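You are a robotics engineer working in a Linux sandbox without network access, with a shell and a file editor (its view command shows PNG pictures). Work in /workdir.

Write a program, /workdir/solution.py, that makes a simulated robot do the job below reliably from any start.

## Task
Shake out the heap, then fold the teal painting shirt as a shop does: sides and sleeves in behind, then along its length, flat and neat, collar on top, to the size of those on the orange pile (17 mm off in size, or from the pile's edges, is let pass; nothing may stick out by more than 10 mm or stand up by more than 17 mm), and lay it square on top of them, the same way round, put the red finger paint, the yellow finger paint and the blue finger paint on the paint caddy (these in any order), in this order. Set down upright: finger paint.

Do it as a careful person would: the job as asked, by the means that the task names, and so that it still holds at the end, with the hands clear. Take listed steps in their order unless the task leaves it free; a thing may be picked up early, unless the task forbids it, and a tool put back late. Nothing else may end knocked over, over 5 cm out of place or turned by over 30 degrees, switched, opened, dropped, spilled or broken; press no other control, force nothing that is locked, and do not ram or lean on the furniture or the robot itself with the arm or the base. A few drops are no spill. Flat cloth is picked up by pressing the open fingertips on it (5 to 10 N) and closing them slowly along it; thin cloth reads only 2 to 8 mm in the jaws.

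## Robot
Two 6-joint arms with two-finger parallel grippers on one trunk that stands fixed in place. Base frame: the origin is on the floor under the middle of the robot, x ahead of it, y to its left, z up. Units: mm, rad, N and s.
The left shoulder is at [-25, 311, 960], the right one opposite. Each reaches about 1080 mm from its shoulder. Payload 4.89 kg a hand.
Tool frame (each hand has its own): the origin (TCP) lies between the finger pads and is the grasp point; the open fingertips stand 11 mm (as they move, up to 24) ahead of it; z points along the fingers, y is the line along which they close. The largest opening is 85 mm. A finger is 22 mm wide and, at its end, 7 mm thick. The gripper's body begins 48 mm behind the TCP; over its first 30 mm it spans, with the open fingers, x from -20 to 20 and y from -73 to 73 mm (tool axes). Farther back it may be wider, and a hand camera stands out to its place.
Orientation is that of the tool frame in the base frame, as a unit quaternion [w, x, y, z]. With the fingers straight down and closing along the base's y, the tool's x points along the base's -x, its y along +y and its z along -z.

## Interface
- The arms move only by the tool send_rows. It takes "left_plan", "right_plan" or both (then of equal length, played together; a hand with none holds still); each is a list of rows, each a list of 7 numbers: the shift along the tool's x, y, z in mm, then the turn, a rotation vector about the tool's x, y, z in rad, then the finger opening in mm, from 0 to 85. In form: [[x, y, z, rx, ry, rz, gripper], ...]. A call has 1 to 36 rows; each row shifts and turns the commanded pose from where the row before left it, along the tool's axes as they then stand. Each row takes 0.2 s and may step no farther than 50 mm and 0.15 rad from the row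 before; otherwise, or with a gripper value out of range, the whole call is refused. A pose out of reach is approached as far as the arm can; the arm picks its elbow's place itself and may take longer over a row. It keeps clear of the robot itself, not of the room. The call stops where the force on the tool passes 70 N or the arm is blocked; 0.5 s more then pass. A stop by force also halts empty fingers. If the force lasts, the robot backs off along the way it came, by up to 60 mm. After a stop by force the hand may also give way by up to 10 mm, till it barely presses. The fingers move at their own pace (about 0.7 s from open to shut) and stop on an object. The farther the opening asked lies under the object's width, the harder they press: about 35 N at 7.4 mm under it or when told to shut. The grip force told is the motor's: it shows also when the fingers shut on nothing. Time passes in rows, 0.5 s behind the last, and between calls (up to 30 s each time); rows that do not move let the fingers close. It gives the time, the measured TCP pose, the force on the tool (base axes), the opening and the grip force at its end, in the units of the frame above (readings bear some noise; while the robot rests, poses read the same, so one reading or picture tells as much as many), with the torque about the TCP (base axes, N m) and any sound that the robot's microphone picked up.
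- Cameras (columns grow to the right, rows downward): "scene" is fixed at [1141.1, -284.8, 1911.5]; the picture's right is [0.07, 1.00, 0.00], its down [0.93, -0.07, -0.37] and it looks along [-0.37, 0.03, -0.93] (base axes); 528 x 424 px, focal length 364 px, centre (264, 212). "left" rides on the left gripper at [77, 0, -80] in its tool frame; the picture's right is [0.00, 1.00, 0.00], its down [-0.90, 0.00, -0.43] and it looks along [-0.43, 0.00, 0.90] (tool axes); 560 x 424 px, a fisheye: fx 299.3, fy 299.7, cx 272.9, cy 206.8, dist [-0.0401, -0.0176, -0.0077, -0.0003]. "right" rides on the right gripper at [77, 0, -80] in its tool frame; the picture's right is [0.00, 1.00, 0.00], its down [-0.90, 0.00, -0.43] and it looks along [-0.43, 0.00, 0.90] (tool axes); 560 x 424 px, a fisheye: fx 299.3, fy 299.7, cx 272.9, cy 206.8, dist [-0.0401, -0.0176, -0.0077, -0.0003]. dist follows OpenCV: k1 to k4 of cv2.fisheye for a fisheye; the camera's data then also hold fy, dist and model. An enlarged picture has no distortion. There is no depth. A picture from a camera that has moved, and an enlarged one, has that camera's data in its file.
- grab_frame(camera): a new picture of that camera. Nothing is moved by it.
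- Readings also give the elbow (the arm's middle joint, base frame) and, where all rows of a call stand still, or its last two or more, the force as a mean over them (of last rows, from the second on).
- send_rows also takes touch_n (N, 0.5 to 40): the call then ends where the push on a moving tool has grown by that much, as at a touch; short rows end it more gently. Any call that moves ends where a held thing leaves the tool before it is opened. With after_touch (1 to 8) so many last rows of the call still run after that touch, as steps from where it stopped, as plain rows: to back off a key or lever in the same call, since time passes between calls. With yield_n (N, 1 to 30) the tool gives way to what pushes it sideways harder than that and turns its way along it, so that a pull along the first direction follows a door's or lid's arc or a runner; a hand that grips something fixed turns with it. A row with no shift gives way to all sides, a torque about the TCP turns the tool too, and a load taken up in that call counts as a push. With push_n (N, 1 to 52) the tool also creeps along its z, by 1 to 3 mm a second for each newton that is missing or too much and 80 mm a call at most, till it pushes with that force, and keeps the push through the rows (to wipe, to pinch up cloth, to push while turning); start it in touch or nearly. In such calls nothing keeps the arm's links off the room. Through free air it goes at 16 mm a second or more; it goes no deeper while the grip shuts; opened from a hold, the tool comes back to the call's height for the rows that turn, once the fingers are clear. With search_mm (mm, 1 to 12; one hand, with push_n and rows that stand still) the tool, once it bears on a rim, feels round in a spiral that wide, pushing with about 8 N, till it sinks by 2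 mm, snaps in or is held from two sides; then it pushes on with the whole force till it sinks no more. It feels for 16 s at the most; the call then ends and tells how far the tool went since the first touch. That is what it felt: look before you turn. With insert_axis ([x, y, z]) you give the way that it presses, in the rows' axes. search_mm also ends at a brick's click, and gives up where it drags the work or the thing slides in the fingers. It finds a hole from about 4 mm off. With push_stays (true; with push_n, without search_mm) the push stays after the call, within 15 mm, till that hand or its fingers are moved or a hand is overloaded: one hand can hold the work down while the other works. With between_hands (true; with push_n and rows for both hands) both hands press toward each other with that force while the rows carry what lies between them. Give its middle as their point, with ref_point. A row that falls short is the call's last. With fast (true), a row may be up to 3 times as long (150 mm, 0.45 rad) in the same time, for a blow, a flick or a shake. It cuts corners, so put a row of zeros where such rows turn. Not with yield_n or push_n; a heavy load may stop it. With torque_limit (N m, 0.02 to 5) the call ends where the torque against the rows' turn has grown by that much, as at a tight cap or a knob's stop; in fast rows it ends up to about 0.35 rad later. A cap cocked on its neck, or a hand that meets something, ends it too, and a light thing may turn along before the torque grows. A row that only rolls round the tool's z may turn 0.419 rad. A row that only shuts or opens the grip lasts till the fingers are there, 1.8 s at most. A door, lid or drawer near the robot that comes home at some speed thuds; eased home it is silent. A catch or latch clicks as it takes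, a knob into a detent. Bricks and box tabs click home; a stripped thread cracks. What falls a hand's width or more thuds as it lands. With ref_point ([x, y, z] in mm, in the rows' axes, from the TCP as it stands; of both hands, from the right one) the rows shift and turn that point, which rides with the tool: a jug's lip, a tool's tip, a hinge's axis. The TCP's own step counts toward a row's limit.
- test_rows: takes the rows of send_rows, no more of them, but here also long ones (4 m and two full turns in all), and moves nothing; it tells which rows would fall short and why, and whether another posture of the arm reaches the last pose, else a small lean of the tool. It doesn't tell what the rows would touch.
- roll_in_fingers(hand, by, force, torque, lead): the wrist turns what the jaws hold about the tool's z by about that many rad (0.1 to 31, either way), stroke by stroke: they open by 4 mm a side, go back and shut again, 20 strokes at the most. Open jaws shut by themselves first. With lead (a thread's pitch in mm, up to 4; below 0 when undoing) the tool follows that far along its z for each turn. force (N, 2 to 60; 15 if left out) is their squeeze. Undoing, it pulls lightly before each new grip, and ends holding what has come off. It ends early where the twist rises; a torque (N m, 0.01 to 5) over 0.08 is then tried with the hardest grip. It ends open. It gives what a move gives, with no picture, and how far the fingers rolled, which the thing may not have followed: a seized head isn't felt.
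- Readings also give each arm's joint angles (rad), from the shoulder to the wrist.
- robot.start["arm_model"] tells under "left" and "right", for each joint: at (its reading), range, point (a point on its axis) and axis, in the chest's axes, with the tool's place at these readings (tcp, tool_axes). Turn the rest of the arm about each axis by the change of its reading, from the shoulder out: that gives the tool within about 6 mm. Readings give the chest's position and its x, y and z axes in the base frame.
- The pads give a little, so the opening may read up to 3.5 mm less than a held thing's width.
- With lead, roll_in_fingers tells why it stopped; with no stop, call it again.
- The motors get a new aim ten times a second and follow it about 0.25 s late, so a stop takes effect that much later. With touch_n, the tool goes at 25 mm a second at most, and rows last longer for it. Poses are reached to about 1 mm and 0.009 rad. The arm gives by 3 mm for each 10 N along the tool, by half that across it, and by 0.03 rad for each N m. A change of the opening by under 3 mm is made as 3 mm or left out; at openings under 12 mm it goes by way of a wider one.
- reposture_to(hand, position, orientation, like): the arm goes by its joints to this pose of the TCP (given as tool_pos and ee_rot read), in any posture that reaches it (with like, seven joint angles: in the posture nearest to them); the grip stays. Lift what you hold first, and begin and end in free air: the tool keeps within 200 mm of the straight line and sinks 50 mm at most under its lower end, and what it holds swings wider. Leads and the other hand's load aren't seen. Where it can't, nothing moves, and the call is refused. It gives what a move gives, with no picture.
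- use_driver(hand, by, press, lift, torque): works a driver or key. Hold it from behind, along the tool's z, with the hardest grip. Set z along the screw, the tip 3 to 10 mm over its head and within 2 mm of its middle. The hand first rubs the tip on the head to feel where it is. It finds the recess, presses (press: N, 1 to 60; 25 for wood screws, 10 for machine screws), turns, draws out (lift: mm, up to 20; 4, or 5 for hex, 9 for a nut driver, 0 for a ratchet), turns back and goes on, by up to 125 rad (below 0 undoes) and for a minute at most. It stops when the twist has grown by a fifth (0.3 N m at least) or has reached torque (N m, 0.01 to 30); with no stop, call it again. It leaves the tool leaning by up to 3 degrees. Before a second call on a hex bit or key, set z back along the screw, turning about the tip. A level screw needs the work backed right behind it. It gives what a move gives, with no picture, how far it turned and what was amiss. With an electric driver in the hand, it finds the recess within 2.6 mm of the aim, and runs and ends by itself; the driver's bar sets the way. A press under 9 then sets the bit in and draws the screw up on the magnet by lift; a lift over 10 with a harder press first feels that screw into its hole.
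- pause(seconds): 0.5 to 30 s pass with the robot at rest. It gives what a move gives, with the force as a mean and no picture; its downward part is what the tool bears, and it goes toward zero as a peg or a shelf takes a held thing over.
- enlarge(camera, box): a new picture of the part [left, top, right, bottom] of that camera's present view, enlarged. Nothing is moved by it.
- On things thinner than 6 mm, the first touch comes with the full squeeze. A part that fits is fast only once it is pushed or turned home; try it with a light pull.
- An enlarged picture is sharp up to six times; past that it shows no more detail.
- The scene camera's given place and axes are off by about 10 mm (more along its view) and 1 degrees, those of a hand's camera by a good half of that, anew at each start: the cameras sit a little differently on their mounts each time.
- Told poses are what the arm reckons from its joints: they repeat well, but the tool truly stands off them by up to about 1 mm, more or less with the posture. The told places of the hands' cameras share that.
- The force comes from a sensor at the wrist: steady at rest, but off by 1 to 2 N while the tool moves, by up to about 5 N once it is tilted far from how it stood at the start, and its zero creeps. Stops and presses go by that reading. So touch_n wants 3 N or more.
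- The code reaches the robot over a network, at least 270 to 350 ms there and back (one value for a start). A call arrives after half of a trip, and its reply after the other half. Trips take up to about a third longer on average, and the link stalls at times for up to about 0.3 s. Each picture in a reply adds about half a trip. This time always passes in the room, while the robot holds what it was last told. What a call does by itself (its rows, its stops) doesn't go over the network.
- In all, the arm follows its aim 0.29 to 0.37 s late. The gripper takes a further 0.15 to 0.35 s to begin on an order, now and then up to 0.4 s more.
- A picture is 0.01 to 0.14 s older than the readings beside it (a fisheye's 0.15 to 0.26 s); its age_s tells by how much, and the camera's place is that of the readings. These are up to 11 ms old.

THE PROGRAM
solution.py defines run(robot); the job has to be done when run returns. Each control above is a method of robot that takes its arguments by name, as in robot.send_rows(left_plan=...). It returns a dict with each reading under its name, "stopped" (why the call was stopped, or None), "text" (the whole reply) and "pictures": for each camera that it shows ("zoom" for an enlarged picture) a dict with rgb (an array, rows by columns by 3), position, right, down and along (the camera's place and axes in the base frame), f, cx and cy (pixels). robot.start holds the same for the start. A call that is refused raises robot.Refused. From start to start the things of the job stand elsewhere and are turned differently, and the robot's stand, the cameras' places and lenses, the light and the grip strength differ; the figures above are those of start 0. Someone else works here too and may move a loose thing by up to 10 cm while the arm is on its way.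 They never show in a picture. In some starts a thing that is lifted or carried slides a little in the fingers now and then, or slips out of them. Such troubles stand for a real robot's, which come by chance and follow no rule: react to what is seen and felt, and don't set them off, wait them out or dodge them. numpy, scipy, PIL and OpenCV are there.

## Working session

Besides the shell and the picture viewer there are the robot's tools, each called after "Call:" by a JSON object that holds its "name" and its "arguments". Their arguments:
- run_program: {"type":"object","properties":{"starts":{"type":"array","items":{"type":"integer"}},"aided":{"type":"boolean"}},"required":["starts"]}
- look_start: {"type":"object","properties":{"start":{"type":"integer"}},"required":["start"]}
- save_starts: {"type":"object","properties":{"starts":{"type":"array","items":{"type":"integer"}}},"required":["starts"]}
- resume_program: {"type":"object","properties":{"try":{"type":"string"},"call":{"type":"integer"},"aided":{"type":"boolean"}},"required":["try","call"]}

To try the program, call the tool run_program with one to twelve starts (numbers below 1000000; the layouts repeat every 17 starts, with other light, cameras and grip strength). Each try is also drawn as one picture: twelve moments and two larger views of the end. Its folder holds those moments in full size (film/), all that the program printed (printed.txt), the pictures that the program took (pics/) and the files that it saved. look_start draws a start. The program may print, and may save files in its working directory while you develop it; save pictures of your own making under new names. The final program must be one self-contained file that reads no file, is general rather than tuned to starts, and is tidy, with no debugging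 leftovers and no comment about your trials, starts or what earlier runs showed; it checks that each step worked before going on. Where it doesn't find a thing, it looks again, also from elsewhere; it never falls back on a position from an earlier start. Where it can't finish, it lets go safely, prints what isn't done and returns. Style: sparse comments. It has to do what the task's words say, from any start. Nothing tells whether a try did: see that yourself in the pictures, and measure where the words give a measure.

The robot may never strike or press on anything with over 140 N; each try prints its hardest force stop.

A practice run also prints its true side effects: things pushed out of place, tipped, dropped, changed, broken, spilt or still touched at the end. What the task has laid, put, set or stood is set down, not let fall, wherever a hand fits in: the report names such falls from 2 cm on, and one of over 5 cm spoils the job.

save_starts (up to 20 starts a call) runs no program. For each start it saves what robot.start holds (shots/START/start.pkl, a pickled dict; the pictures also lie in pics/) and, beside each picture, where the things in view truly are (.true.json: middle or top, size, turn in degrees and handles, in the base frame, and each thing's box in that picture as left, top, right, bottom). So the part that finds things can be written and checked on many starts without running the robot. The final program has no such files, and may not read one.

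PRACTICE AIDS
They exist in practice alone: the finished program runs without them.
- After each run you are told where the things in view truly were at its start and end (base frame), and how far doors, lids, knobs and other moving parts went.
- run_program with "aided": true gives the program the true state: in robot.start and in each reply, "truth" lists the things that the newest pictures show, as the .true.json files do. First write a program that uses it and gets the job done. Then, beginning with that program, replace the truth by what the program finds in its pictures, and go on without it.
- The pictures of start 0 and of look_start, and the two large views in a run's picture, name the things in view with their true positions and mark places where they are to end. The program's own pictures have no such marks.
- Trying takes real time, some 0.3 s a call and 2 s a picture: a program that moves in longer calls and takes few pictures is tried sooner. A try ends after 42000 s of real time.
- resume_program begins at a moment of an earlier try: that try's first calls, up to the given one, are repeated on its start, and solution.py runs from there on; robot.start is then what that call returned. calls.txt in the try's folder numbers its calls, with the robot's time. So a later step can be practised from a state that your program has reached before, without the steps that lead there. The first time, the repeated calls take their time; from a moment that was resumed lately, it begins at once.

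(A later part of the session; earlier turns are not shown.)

View /workdir/pics/st.png

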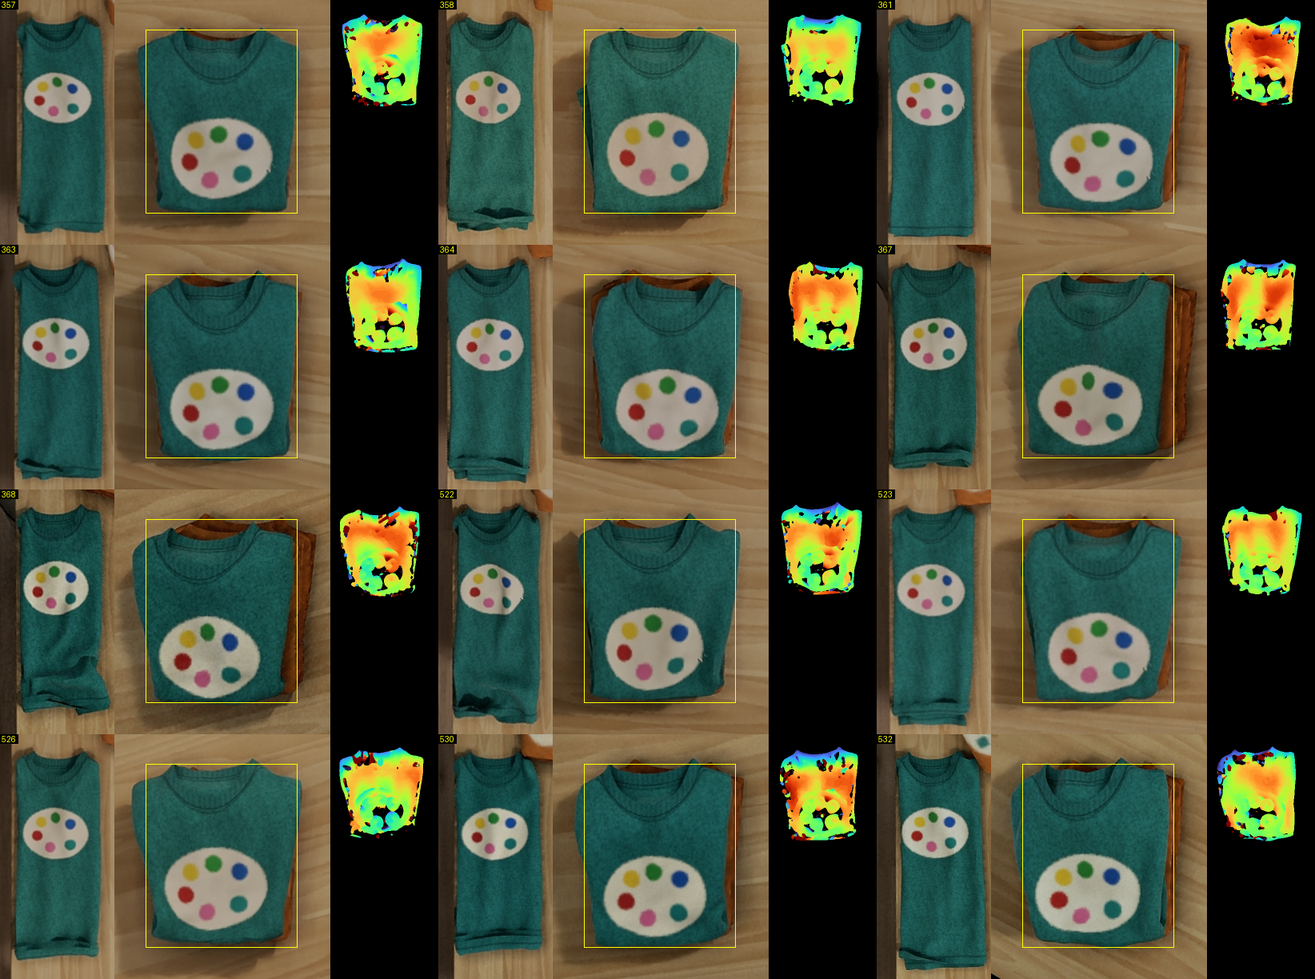

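```bash
cd /workdir && ls && ls src dev && wc -l src/* && cat dev/final.sh && cat src/f_shirt.py
```

```text
dev
old
pics
runs
shots
solution.py
src
start0
dev:
all.py
an.py
arms.py
bw.py
cf.py
cz.py
d.sh
dbg.py
dry.py
dryr.py
e1.py
e10.py
e11.py
e12.py
e13.py
e14.py
e15.py
e16.py
e17.py
e18.py
e19.py
e2.py
e20.py
e3.py
e4.py
e5.py
e6.py
e7.py
e8.py
e9.py
fc.py
fin.py
final.sh
fl.py
fz.py
hg.py
hg2.py
hm.py
hook.py
hx.py
kin.py
la.py
lg.sh
lib0.py
mid.py
mk.sh
mont.py
mounts005.pkl
nk.py
op.py
p1.py
p2.py
pf.py
pk.py
pk2.py
pv.py
r166.py
r524.py
r524b.py
raw.py
room.py
rs.py
sg.py
side.py
stages.py
starts.py
sub.py
sy.py
ta.py
tall.py
tcal.py
tck.py
tcuff.py
tf.py
tl.py
top.py
tp2.py
tp3.py
tpile.py
tpot.py
tspots.py
unused.py
wb.py
x1.py
x2.py
x3.py
x4.py
x5.py
x6.py
x7.py
zl.py

src:
a_geom.py
b_cam.py
c_rig.py
d_find.py
d_pots.py
d_table.py
e_hands.py
f_shirt.py
g_paints.py
z_run.py
  133 src/a_geom.py
  175 src/b_cam.py
  139 src/c_rig.py
  160 src/d_find.py
  121 src/d_pots.py
   69 src/d_table.py
  191 src/e_hands.py
  278 src/f_shirt.py
  231 src/g_paints.py
   20 src/z_run.py
 1517 total
cd /workdir; python3 - <<'P'
import glob
open('solution.py', 'w').write('\n\n\n'.join(open(f).read().strip() for f in sorted(glob.glob('src/[a-z]_*.py'))) + '\n')
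P
python3 dev/unused.py solution.py; python3 -c "import solution"; md5sum solution.py
# ---------------------------------------------------------------- the shirt

WIDTH, NECK, FOLD_LINE, HEM_INSET = 325.0, 110.0, 89.0, 50.0
HOOK = np.array([580.0, 20.0, 1340.0])


class Shirt:
    """Shakes the shirt out, folds it and lays it on the pile."""

    def __init__(self, rig, table):
        self.rig, self.table, self.hands = rig, table, Hands(rig, table)
        self.go, self.carry, self.along = rig.go, self.hands.carry, None

    def look(self, least):
        """The shirt on the free part of the table, which must reach at least so far along x and y."""
        for half in ([260, 350], [330, 480]):
            picture, grid = self.table.look([self.table.edge + 190, self.table.right - 170], half)
            mask = shirt_mask(picture, grid)
            if mask is not None and (np.ptp(outline(mask, grid), axis=0)[:2] > least).all():
                return mask, grid
        raise Trouble("the shirt does not lie as it should")

    def take(self, pinch):
        """Looks and pinches anew while a hand comes up empty."""
        for _ in range(3):
            if pinch():
                return
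            self.hands.release(self.rig.paths(), 45, 20 * UP)
        raise Trouble("the shirt could not be picked up")

    def find_heap(self):
        grid = Map([820, 150], [280, 600], TABLE + 20, 2.0)
        for _ in range(2):
            mask = shirt_mask(self.rig.picture("scene"), grid)
            if mask is not None:
                return at(grid.place(middle(mask)), TABLE)
            self.table.stand_back()
        raise Trouble("the teal shirt was not found")

    def pinch_cuff(self):
        """A cuff lies open at the heap's right end."""
        rig, heap = self.rig, self.find_heap()
        picture, grid = self.table.look(heap, 220, TABLE + 2)
        R = aim(rad(20), rad(10))
        self.go(rig.path("left").to(viewing(heap + [20, -50, 0], R, 300), R, 85).wait(2), self.scan_path(62))
        mask = footprint([picture, rig.picture("left")], grid)
        if mask is None:
            return False
        rim = outline(mask, grid)
        corner = rim[np.argmax(rim @ heading(rad(-72)))]
        inward = unit(grid.place(middle(mask)) - corner)
        P = corner + 19 * inward
        R = self.hands.stances("left", P, TABLE, azimuth(inward) - np.pi / 2)[0][1]
        return self.hands.pinch({"left": (P, R)}, TABLE - 1, [32], 2.0, 7)

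    def hang(self, path):
        self.go(calmed(path.to(HOOK, aim(rad(20), rad(15)), step=30), 6).wait(4))
        self.hands.check_hold(["left"])

    def hang_by_cuff(self):
        self.take(self.pinch_cuff)
        p, R = self.rig.told["left"]
        above, az = at(p + 20 * R[:, 2], 1000) - [20, 0, 0], azimuth(R[:, 1]) - np.pi / 2
        path = self.rig.path("left").to(above, lean_to_reach("left", above, aim(az)))
        self.hang(path.to([660, 180, 1260], aim(az, rad(20)), step=40))

    def scan_path(self, degrees):
        R = aim(rad(degrees), rad(60))
        return self.rig.path("right").to(viewing(HOOK - 480 * UP, R, 290, (-0.43, 0, 0.9)), R, 85).wait(2)

    def find_free_cuff(self, twist):
        """Two ends hang lowest: a corner of the hem, and the free cuff, which lies about twist round from the hand."""
        pictures = []
        for degrees in (62, 88, 114, 140):
            self.go(self.scan_path(degrees))
            pictures.append(self.rig.picture("right"))
        p, R = self.rig.told["left"]
        ends = hanging_ends(pictures, p - 480 * UP)
        if ends is None:
            raise Trouble("the shirt does not hang from the hand")
        gap = ends[0] - ends[1]
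        return ends if np.cos(azimuth(gap) - azimuth(-R[:, 0]) - twist) + gap[2] / 30 > 0 else ends[::-1]

    def take_free_cuff(self, twist):
        rig = self.rig
        for _ in range(4):
            cuff, hem = self.find_free_cuff(twist)
            for az in sorted(rad(np.arange(50, 141, 5)), key=lambda az: abs(wrap(az - azimuth(hem - cuff)))):
                R = aim(az, rad(65))
                p = cuff + 20 * UP - 8 * R[:, 2]
                if min(spare("right", p - back * R[:, 2], R) for back in (0, 55, 110)) > 10:
                    break
            self.go(rig.path("right").to(p - 110 * R[:, 2], R, 78).to(p, step=30))
            rig.play(rig.path("right").to(grip=0))
            if rig.opening("right") > 2:
                break
            self.go(rig.path("right").jaws(78).to(p - 110 * R[:, 2]))
        self.hands.check_hold()

    def shake_and_spread(self):
        """Holding both cuffs, draws the shirt over the table's edge; takes it back and tells so if it does not lie open."""
        rig, edge, y = self.rig, self.table.edge, max(self.table.right - 185, -375)

        def over(x, height, rows):
            return hold([edge + x, y, TABLE + height], 0, 410, rows, yaws=(80, 90))

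        paths = rig.paths()
        for path in paths:
            path.to(*self.hands.pose(over(-70, 380, 0), path.hand), rows=20)
        self.go(*(calmed(path, 3) for path in paths))
        shake = [over(-70, height, 1) for height in (380, 440, 440, 330, 330, 440, 440, 330, 330, 380, 380)]
        self.go(*self.carry(shake), fast=True)
        self.hands.check_hold(["left"])
        keys = [shake[-1], over(-70, 380, 2), over(-60, 130, 7), over(290, 170, 11), over(325, 50, 4)]
        self.go(*self.carry(keys))
        body = rig.picture("scene").sample(Map([edge + 140, y], [28, 132], TABLE + 4, 4.0).points)
        if self.hands.holding() and is_wood(body).mean() < 0.1:
            return True
        self.go(*self.carry([keys[-1], over(180, 300, 8), over(-70, 440, 10)], 3))
        return False

    def shake_out(self):
        """The shirt then lies face down, hem near."""
        self.hang_by_cuff()
        # Once it has been spread, the shirt hangs turned further round.
        for twist in rad([-75, -135, -135, -165]):
            self.take_free_cuff(twist)
            if self.shake_and_spread():
                return self.hands.release(self.rig.paths(), 40, [0, 0, 30])
            self.go(self.rig.path("right").jaws(78).wait(3).by([0, -60, 40]))
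            self.hang(self.rig.path("left").by([0, 110, 90], step=30))
        raise Trouble("the shirt does not come open")

    def pinch_hem(self):
        rim = outline(*self.look([230, 340]))
        a, b = (rim[np.argmax(rim @ [-1, 0.8 * side, 0])] for side in (1, -1))
        v = unit(a - b)
        u = np.cross(v, UP)
        return self.hands.pinch_both([a + 14 * (u - v), b + 14 * (u + v)], azimuth(u) + rad([-90, 90]), (32, 32), 2.7)

    def turn_over(self):
        """By the corners of the hem: the shirt then lies face up, collar near, with a pleat across it."""
        edge = self.table.edge
        self.take(self.pinch_hem)
        start = self.hands.held(0)
        span, y = start[4] + 6, max(self.table.right - 180, -330 + 0.9 * (edge - 590))

        def over(x, height, rows):
            return hold([edge + x, y, TABLE + height], 0, span, rows)

        keys = [start, hold(start[:3] + [20, 0, 60], start[3], span, 2), over(90, 290, 6), over(40, 470, 5), over(18, 445, 2)]
        self.go(*self.carry(keys, 5))
        self.hands.check_hold()
        keys = [keys[-1], over(42, 418, 2), over(88, 385, 3), over(160, 310, 4), over(235, 235, 3), over(145, 160, 5),
                over(295, 30, 7), over(322, 8, 2)]
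        self.hands.release(self.carry(keys), 40, [15, 0, 0], 35)

    def pinch_fold_line(self):
        """The right fold line, at the shoulder and near the hem."""
        mask, grid = self.look([230, 320])
        rim, centre = outline(mask, grid), grid.place(middle(mask))
        hem, v = side_of(mask, grid, centre, heading(-np.pi / 2), -110, 110)
        u = np.cross(UP, v)
        side = crossing(mask, grid, hem - 55 * u, v)[1] + 55 * u
        left, right = (rim[np.argmax(rim @ (-u + 0.25 * sign * v))] for sign in (-1, 1))
        across, yaws = unit(unit(right - left) + v), [azimuth(u)] * 2

        def points(line):
            shoulder = crossing(mask, grid, right + (line - NECK / 2) * across, np.cross(UP, across))[0]
            return shoulder + 14 * u, side - (WIDTH / 2 - FOLD_LINE) * v - HEM_INSET * u

        # A leaning hand draws the collar toward the fold as it straightens.
        lean = np.linalg.norm(self.hands.pair_stance(points(FOLD_LINE), TABLE, yaws, (0, 0))[0][:2, 2])
        return self.hands.pinch_both(points(FOLD_LINE - 6 + 20 * lean), yaws, (32, 42), 3.0)

    def fold_sides(self):
        """Lifts the shirt by one fold line, so that this side drops behind, and lays it down over the other side."""
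        table, span, yaws = self.table, 363.0 - HEM_INSET, (-90, -90)
        self.take(self.pinch_fold_line)
        x, y = table.rim[table.rim[:, 0] < table.edge + 220, :2].T
        y = (y + 0.7 * np.maximum(0, x - table.edge - 173)).min(initial=table.right + 60) - 46
        # The collar may come to lie on the pile's corner where the left hand would not reach the strip's middle otherwise.
        y += np.clip(600 - np.sqrt(990 ** 2 - table.edge ** 2) - y, 0, 40)

        def over(x, height, rows, pitch=0.0):
            return hold([table.edge + x, y - span / 2, TABLE + height], 0, span, rows, pitch, yaws=yaws)

        start = self.hands.held(np.pi / 2, yaws=yaws)
        keys = [start, hold(start[:3] + [0, 10, 50], start[3] - 0.22, start[4], 2, splay=0.15, yaws=yaws),
                hold([table.edge + 135, y - 110, TABLE + 200], 0.6, span - 25, 7, yaws=yaws), over(-50, 370, 8)]
        self.go(*self.carry(keys, 5))
        self.hands.tauten(52)
        self.hands.check_hold()
        span = self.hands.held(0)[4] - 3
        keys = [over(-50, 370, 0), over(-45, 200, 6), over(179, 198, 10), over(159, 163, 3, 0.4), over(141, 118, 4, 0.9),
                over(123, 74, 4, 1.3), over(98, 52, 3, 1.3), over(45, 42, 4, 1.15), over(18, 16, 3, 0.95)]
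        self.hands.release(self.carry(keys), 22, [-20, 0, 20])

    def pinch_middle(self):
        table = self.table
        mask, grid = self.look([130, 360])
        table.find_pile()
        centre = grid.place(middle(mask))
        sides = [side_of(mask, grid, centre, heading(sign * np.pi / 2), -150, 150) for sign in (1, -1)]
        self.along = u = unit(sides[0][1] - sides[1][1])
        v = np.cross(u, UP)
        a, b = crossing(mask, grid, centre + (((outline(mask, grid) - centre) @ u).max() - FOLDED[0]) * u, v)
        if np.linalg.norm(a - b) > FOLDED[1] + 45:
            raise Trouble("the sides did not stay folded in")
        # The right hand reaches a far pile better if it pinches leaning the way it will have to stretch.
        leans = (25, -35) if table.reach_left() < 0 else (20, -20)
        return self.hands.pinch_both([(a + b) / 2 + side * 39 * v for side in (-1, 1)], [azimuth(v)] * 2, (54, 54), 4.8, TABLE, leans)

    def lay_on_pile(self, lift, pose, aside, splay):
        """Lifts the doubled strip and lays it down collar first, that much aside; gives the holds that lift it again."""
        table = self.table

        def over(x, height, rows, pitch):
            place = table.pile + rz(table.facing) @ [x, aside * min(1, (height - 14) / 180), 8 + height]
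            return hold(place, table.facing, 3, rows, pitch, splay)

        def reach(x, pitch):
            return min(spare(hand, *pose(over(x, 231, 0, pitch), hand, False)) for hand in HANDS)

        choices = [(x, pitch) for x in range(104, 8, -4) for pitch in (0.3, 0.5, 0.7, 0.9, 1.1, 1.3)]
        ahead, pitch = max(choices, key=lambda choice: min(2, reach(*choice)))
        # What the hands cannot reach is made up by swinging the hanging ends forward as they come down.
        short = 104 - ahead
        toss = 0.9 * short + short ** 3 / 6600
        swing, back = min(toss, 88), np.clip((toss - 88) / 0.7, 0, 88)
        keys = lift + [over(ahead - swing + back - 15, 258, 9, pitch), over(ahead - swing + back, 239, 2, pitch)]
        self.go(*(path.wait(2) for path in self.carry(keys, 4, pose)))
        self.hands.check_hold()
        keys = [keys[-1], over(ahead - swing, 237, 2, pitch), over(ahead, 231, 2, pitch), over(ahead - 3, 92 + ahead, 1, pitch),
                over(-15, 109, max(3, ahead // 17), max(0.7, pitch)), over(-77, 40, 4, 1.0), over(-100, 14, 3, 1.0)]
        self.go(*(path.wait(1) for path in self.carry(keys, 1, pose)), fast=short > 0)
        return [keys[-1], over(-77, 50, 2, 1.0), over(-15, 125, 4, max(0.7, pitch)), over(ahead - 20, 225, 5, pitch)]

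    def on_pile(self):
        """The shirt's outline in the pile's axes."""
        table = self.table
        picture, grid = table.look(table.pile, 220, PILE_TOP + 24)
        mask = shirt_mask(picture, grid)
        if mask is None:
            raise Trouble("the shirt is not on the pile")
        return ((outline(opened(mask, 4), grid) - table.pile) @ rz(table.facing))[:, :2]

    def fold_onto_pile(self):
        """Lifts the strip by its middle, so that it hangs doubled, and lays it on the pile."""
        self.take(self.pinch_middle)
        start, pose = self.hands.rigid(azimuth(self.along))
        # The collar drifts right under a stretched right arm and on a pile that is turned to the left.
        aside = np.clip(4 - self.table.reach_left() / 22 + 12 * self.table.facing, -4, 6)
        # Turning the hands toward each other keeps the hanging sides closed; too much of it pleats them.
        splay = 0.05
        lift = [start, hold(start[:3] + [0, 15, 60], start[3] - 0.05, 3, 2),
                hold(start[:3] + [10, 75, 220], start[3] - 0.35, 3, 5, 0, splay), hold(start[:3] + [40, 170, 300], 0.4, 3, 7, 0.15, splay)]
        lift = self.lay_on_pile(lift, pose, aside, splay)
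        rim = self.on_pile()
        shoulders = rim[np.abs(rim[:, 0] - 65) < 20, 1]
        left, right = shoulders.max(initial=0), shoulders.min(initial=0)
        skew, wide = np.clip([(left + right) / 2, left - right - FOLDED[1]], -20, 20)
        off = max(abs(skew) + abs(wide) / 2, FOLDED[0] / 2 - rim[:, 0].max())
        # Laying it again widens it, which helps only where it lies too narrow or off the pile's edges.
        if wide < -9 or off > max(16, wide + 6):
            self.lay_on_pile(lift, pose, aside - 1.2 * skew, splay + (wide + 6) / 600)
        self.hands.release(self.rig.paths(), 20, -34 * heading(self.table.facing) + 18 * UP)

    def check_on_pile(self):
        rim = self.on_pile()
        size, off = np.ptp(rim, axis=0), np.abs(np.abs([rim.min(0), rim.max(0)]) - FOLDED / 2).max()
        print(f"The folded shirt measures {size[0]:.0f} x {size[1]:.0f} mm and lies within {off:.0f} mm of the pile's edges.")
        if off > 50:
            raise Trouble("the shirt does not lie square on the pile")
        if max(off, *np.abs(size - FOLDED)) > 17:
            print("That is not as neat as was asked.")
```

```bash
cd /workdir && cat src/e_hands.py src/d_table.py src/z_run.py
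```

```text
# ---------------------------------------------------------------- handling cloth

BODY = np.array([[x, y, -48] for x in (-22, 22) for y in (-60, 60)] + [[0, 0, -20]]
                + [[x, y, -110] for x in (-42, 42) for y in (-42, 42)]
                + [[x, y, z] for x in (60, 98) for y in (-20, 20) for z in (-65, -105)])


def hold(middle, az, span, rows=0, pitch=0.0, splay=0.0, rise=0.0, yaws=(-90, 90)):
    """Two hands side by side, facing az, reached after some rows; rise lifts the left one."""
    return np.array([*middle, az, span, pitch, splay, rise, *rad(yaws), rows], float)


def lean_to_reach(hand, P, R, margin=30, easing=0.3):
    """The least lean of the tool, to or from its shoulder, that lets the fingertips reach P."""
    axis = np.cross(heading(outward(hand, P)), UP)
    folded = joints(hand, P - 20 * R[:, 2], R)[0][3] > 2.45
    best = -np.inf, R
    for degrees in range(86):
        S = turn(axis * rad(-degrees if folded else degrees)) @ R
        q, left = joints(hand, P - 20 * S[:, 2], S)
        if q[3] < 2.45 if folded else left > margin - easing * degrees:
            return S
        best = max(best, (left, S), key=lambda item: item[0])
    return best[1]


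class Hands:
    """Moves of one or both hands with cloth."""

    def __init__(self, rig, table):
        self.rig, self.table, self.go, self.paths = rig, table, rig.go, rig.paths

    def headroom(self, p, R):
        points = p + BODY @ R.T
        return (points[:, 2] - self.table.floor(points)).min() - 4

    def pose(self, key, hand):
        az, span, pitch, splay, rise = key[3:8]
        P = key[:3] + heading(az + np.pi / 2) * SIDE[hand] * span / 2 + UP * rise * (hand == "left")
        P[2] = max(P[2], self.table.floor(P[None])[0] + 2)
        yaw = key[8 + HANDS.index(hand)]
        R = rz(az) @ turn([0, -pitch, 0]) @ turn([-splay * SIDE[hand], 0, 0]) @ aim(yaw)
        twist = az + yaw - outward(hand, P)
        R = lean_to_reach(hand, P, R @ rz(twist - np.clip(twist, -2.8, 2.8)))
        p = P - 20 * R[:, 2]
        return p + UP * max(0.0, -self.headroom(p, R)), R

    def held(self, az, **options):
        """The present hold, facing about az."""
        A, B = (p + 20 * R[:, 2] for p, R in (self.rig.told[hand] for hand in HANDS))
        return hold(at((A + B) / 2, B[2]), az + wrap(azimuth(B - A) + np.pi / 2 - az),
                    np.linalg.norm((A - B)[:2]), rise=A[2] - B[2], **options)

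    def rigid(self, az):
        """The present hold, and poses for holds that keep the hands as they stand to each other; span adds to theirs."""
        held = {hand: (p + 20 * R[:, 2], R) for hand, (p, R) in self.rig.told.items()}
        centre = (held["left"][0] + held["right"][0]) / 2

        def pose(key, hand, lean=True):
            offset = rz(key[3] - az) @ (held[hand][0] - centre)
            P = key[:3] + offset + unit(offset) * key[4] / 2
            R = rz(key[3]) @ turn([0, -key[5], 0]) @ turn([-key[6] * SIDE[hand], 0, 0]) @ rz(-az) @ held[hand][1]
            if lean and joints(hand, P - 20 * R[:, 2], R)[1] < 2:
                R = lean_to_reach(hand, P, R, 3, 0)
            return P - 20 * R[:, 2], R

        return hold(centre, az, 0), pose

    def carry(self, keys, calm=1, pose=None):
        """Paths through holds. Averaging over one swing of the cloth (calm rows) leaves it hanging still."""
        pose = pose or self.pose
        rows = [a + (b - a) * u for a, b in zip(keys, keys[1:]) for u in np.arange(1, b[-1] + 1) / b[-1]]
        rows = np.array([keys[0]] * (calm - 1) + rows + [keys[-1]] * (calm - 1))
        paths = self.paths()
        for path in paths:
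            odd = turn_of(path.R @ pose(keys[0], path.hand)[1].T)
            for i in range(len(rows) - calm + 1):
                p, R = pose(rows[i:i + calm].mean(0), path.hand)
                S = turn(odd * max(0.0, 1 - (i + 1) / 8)) @ R
                path.add(p + 20 * (R[:, 2] - S[:, 2]), S)
        return paths

    def stances(self, hand, P, z, az, lean=0):
        """Tool orientations for a pinch with the jaws across az, the nearest to a lean (degrees) first."""
        found = []
        for off in range(-60, 61, 5):
            if abs(az + rad(off) - outward(hand, P)) > 2.95:
                continue
            for tilt in range(-50, 66, 5):
                R = aim(az + rad(off), rad(tilt))
                p = touching(P, R, z)
                if min(spare(hand, p, R), spare(hand, p + 45 * UP, R)) > 7 and self.headroom(p, R) > 0:
                    found.append((abs(off) + 0.4 * abs(tilt - lean) + (tilt - lean) ** 2 / 400, R))
        if not found:
            raise Trouble("the shirt is out of reach")
        return sorted(found, key=lambda item: item[0])

    def pair_stance(self, points, z, yaws, leans):
        """Orientations for a pinch with both hands that keep the arms apart."""
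        left, right = (self.stances(hand, P, z, yaw, lean) for hand, P, yaw, lean in zip(HANDS, points, yaws, leans))
        pairs = sorted(((a + b, A, B) for a, A in left[:150] for b, B in right[:10]), key=lambda item: item[0])
        rooms = []
        for _, A, B in pairs:
            a, b = touching(points[0], A, z), touching(points[1], B, z)
            rooms.append(min(elbow_room((a + [0, y, 40], A), (b, B)) for y in (0, 60, 120)))
            if rooms[-1] > 8:
                break
        return pairs[np.argmax(rooms)][1:]

    def hover(self, spots, z, openings):
        paths = {}
        for hand in sorted(spots, reverse=True):
            (P, R), path, opening = spots[hand], self.rig.path(hand), openings[HANDS.index(hand)]
            over = touching(P, R, z + 40)
            if "right" in paths and P[1] < spots["right"][0][1] + 100:
                aside = over + [0, 170, 0]
                path.to(aside + UP * max(0.0, 15 - self.headroom(aside, R)), R, opening)
                path.wait(len(paths["right"].rows) - len(path.rows) - 3)
            else:
                path.to(over + 45 * UP, R, opening)
            paths[hand] = path.to(over, R, opening)
        self.go(*paths.values())

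    def pinch(self, spots, z, openings, least, push=9.5):
        """Presses the fingertips on the cloth and shuts them, again and harder where they catch too little."""
        rig = self.rig
        self.hover(spots, z, openings)
        free, wide = {hand: rig.force(hand)[2] for hand in spots}, dict(rig.grip)
        self.go(*(rig.path(hand).to(touching(P, R, z + 12), rows=2).to(touching(P, R, z, wide[hand]), rows=3).wait(2)
                  for hand, (P, R) in spots.items()))
        hands = list(spots)
        for attempt in range(3):
            # The fingertips advance as they shut, so the hand gives way.
            back = {hand: (fingertips(30) - fingertips(wide[hand])) * rig.told[hand][1][:, 2] for hand in hands}
            if attempt:
                self.go(*(rig.path(hand).by(back[hand], grip=wide[hand]).wait(3) for hand in hands))
            missing = {hand: np.clip(push + 1.5 * attempt - rig.force(hand)[2] + free[hand], -10, 8) for hand in hands}
            if max(abs(n) for n in missing.values()) > 1:
                self.go(*(rig.path(hand).by(-UP * n / 2.3).wait(1) for hand, n in missing.items()))
            if halfway := [rig.path(hand).jaws(wide[hand] / 2 + 15).jaws(30, 3, -0.6 * back[hand]).by(-0.4 * back[hand], rows=2)
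                           for hand in hands if wide[hand] > 40]:
                self.go(*halfway)
            rig.play(*(rig.path(hand).to(grip=0) for hand in hands))
            hands = [hand for hand in hands if rig.opening(hand) < least]
            if not hands:
                break
        return self.holding(spots)

    def pinch_both(self, points, yaws, openings, least, z=TABLE - 2.5, leans=(0, 0)):
        return self.pinch(dict(zip(HANDS, zip(points, self.pair_stance(points, z, yaws, leans)))), z, openings, least)

    def tauten(self, most):
        """Moves the right hand away from the left one until the cloth between them pulls."""
        away = unit(self.rig.told["right"][0] - self.rig.told["left"][0])
        self.rig.play(self.rig.path("right").by(most * away, step=3.5), touch_n=3.5)

    def holding(self, hands=HANDS):
        return min(self.rig.opening(hand) for hand in hands) >= 0.8

    def check_hold(self, hands=HANDS):
        if not self.holding(hands):
            raise Trouble("the shirt slipped from the fingers")

    def release(self, paths, opening, retreat, withdraw=0.0):
        """Opens the fingers at the end of the paths, draws them out of the cloth and clears the view."""
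        for path in paths:
            path.jaws(opening, 1).wait(4)
            for shift in (retreat - withdraw * path.R[:, 2], 60 * UP):
                P = path.p + 20 * path.R[:, 2] + shift
                R = lean_to_reach(path.hand, P, path.R)
                path.to(P - 20 * R[:, 2], R, rows=2)
        self.table.clear_view(paths)

    def let_go(self):
        """Brings what is still held down on the table, opens the fingers and takes the hands clear."""
        rig, table = self.rig, self.table
        held = [hand for hand in HANDS if rig.grip[hand] in (0, POT_GRIP) and self.holding([hand])]
        if held:
            hand, other = held[0], HANDS[held[0] == "left"]
            rig.play(rig.path(other).to(grip=50).by(70 * UP).to([430, 480 * SIDE[other], 1100], DOWN))
            p = rig.told[hand][0]
            if p[2] > CARRY + 20:
                P = np.array([table.edge + 190, table.right - 170, TABLE + 40])
                R = lean_to_reach(hand, P, aim(outward(hand, P)))
                rig.play(rig.path(hand).to(at(P, 1050), lean_to_reach(hand, at(P, 1050), R), step=25).to(at(P, CARRY), R, step=25))
            rig.play(rig.path(hand).to(at(rig.told[hand][0], TABLE + 30), step=10), touch_n=4)
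        for hand in HANDS:
            if rig.told[hand][0][2] < 900:
                rig.play(rig.path(hand).to(grip=max(52, rig.grip[hand])).by(100 * UP, step=20))


class Table:
    """What is known of the table: its near edge and the orange pile."""

    def __init__(self, rig):
        self.rig, self.overview = rig, rig.picture("scene")
        self.edge = self.pile = self.facing = self.rim = self.right = None

    def look(self, centre, half, z=TABLE + 4, step=1.0):
        grid = Map(centre, half, z, step)
        corners = grid.points[::grid.shape[0] - 1, ::grid.shape[1] - 1].reshape(-1, 3)
        return self.rig.close_up(self.overview, corners), grid

    def survey(self):
        """Views the table with all cameras, makes them agree, and finds the edge and the pile."""
        rig = self.rig
        orange = find_orange(self.overview)
        if orange is None:
            self.stand_back()
            orange = find_orange(rig.picture("scene"))
        if orange is None:
            raise Trouble("the orange pile was not found")
        pile, right = orange.mean(0), orange[:, 1].min()
        edge = find_edge(self.overview, [right - 380, right - 40])
        targets = {"left": at(pile, TABLE) + [-110, 130, 0], "right": np.array([edge + 200, right - 230, TABLE])}
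        pictures = [self.look(targets["right"], 330)[0], self.look(targets["left"] + [60, 30, 0], 260)[0]]
        for off, tilt, roll, distance in ((0, 25, 80, 330), (0, 10, 0, 430), (35, 20, -60, 330)):
            paths = []
            for hand, target in targets.items():
                R = aim(outward(hand, target) - SIDE[hand] * rad(off), rad(tilt), -SIDE[hand] * rad(roll))
                paths.append(rig.path(hand).to(viewing(target, R, distance + 40 * (hand == "left")), R, 85).wait(2))
            rig.go(*paths)
            pictures += [rig.picture(hand) for hand in HANDS]
        calibrate(pictures, rig.mounts, Map([880, right - 60], [340, 620], TABLE, 2.0))
        self.edge, self.right, self.pile = find_edge(pictures[0], [right - 380, right - 40]), right, pile
        self.clear_view()
        if not (self.find_pile() or any(self.find_pile(picture) for picture in pictures if picture.camera == "left")):
            raise Trouble("the orange pile was not found")

    def find_pile(self, picture=None):
        """Looks where the pile was; tells whether its print was seen."""
        picture, grid = picture or self.look(self.pile, 240, PILE_TOP)[0], Map(self.pile, 240, PILE_TOP)
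        parts = blobs(opened(is_orange(picture.sample(grid.points)), 4), 8000)
        found = parts and find_print(picture, grid, parts[0])
        if found:
            self.pile, self.facing = found
            self.rim = picture.on_plane(picture.pixels(outline(hull(parts[0]), grid)), PILE_TOP - 12)
            self.right = self.rim[:, 1].min()
        return bool(found)

    def reach_left(self):
        """How much reach the right hand has left over the pile's far half."""
        return joints("right", self.pile + [50, -60, 230], aim(self.facing, 1.1))[1]

    def floor(self, points):
        """The height of what lies under the points."""
        gap = (np.abs((points - self.pile) @ rz(self.facing))[:, :2] - FOLDED / 2).max(1)
        z = TABLE + (PILE_TOP + 8 - TABLE) * np.clip((52 - gap) / 30, 0, 1)
        return np.where(points[:, 0] > self.edge - 10, z, 0.0)

    def stand_back(self):
        self.rig.go(*(path.to([330, 400 * SIDE[path.hand], 1100], DOWN) for path in self.rig.paths()))

    def clear_view(self, paths=None):
        left, right = paths or self.rig.paths()
        left.to([self.edge - 100, self.right + 130, 960], aim(rad(-60)))
        right.to([self.edge - 70, self.right - 480, 960], aim(rad(100)))
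        self.rig.go(left, right)


# ---------------------------------------------------------------- the job

def run(robot):
    rig = Rig(robot)
    table = Table(rig)
    shirt = Shirt(rig, table)
    jobs = [("shake out the heap", [table.survey, shirt.shake_out]),
            ("fold the sides in", [shirt.turn_over, shirt.fold_sides]),
            ("fold the shirt onto the pile", [shirt.fold_onto_pile, shirt.check_on_pile]),
            ("put the paints on the caddy", [Paints(rig, table).put_away])]
    try:
        while jobs:
            for step in jobs[0][1]:
                step()
            jobs.pop(0)
        print("All steps are done.")
    except (Trouble, ValueError, robot.Refused) as trouble:
        print(f"Stopped: {trouble}. Not done: {'; '.join(name for name, _ in jobs)}.")
        with suppress(robot.Refused):
            shirt.hands.let_go()
```

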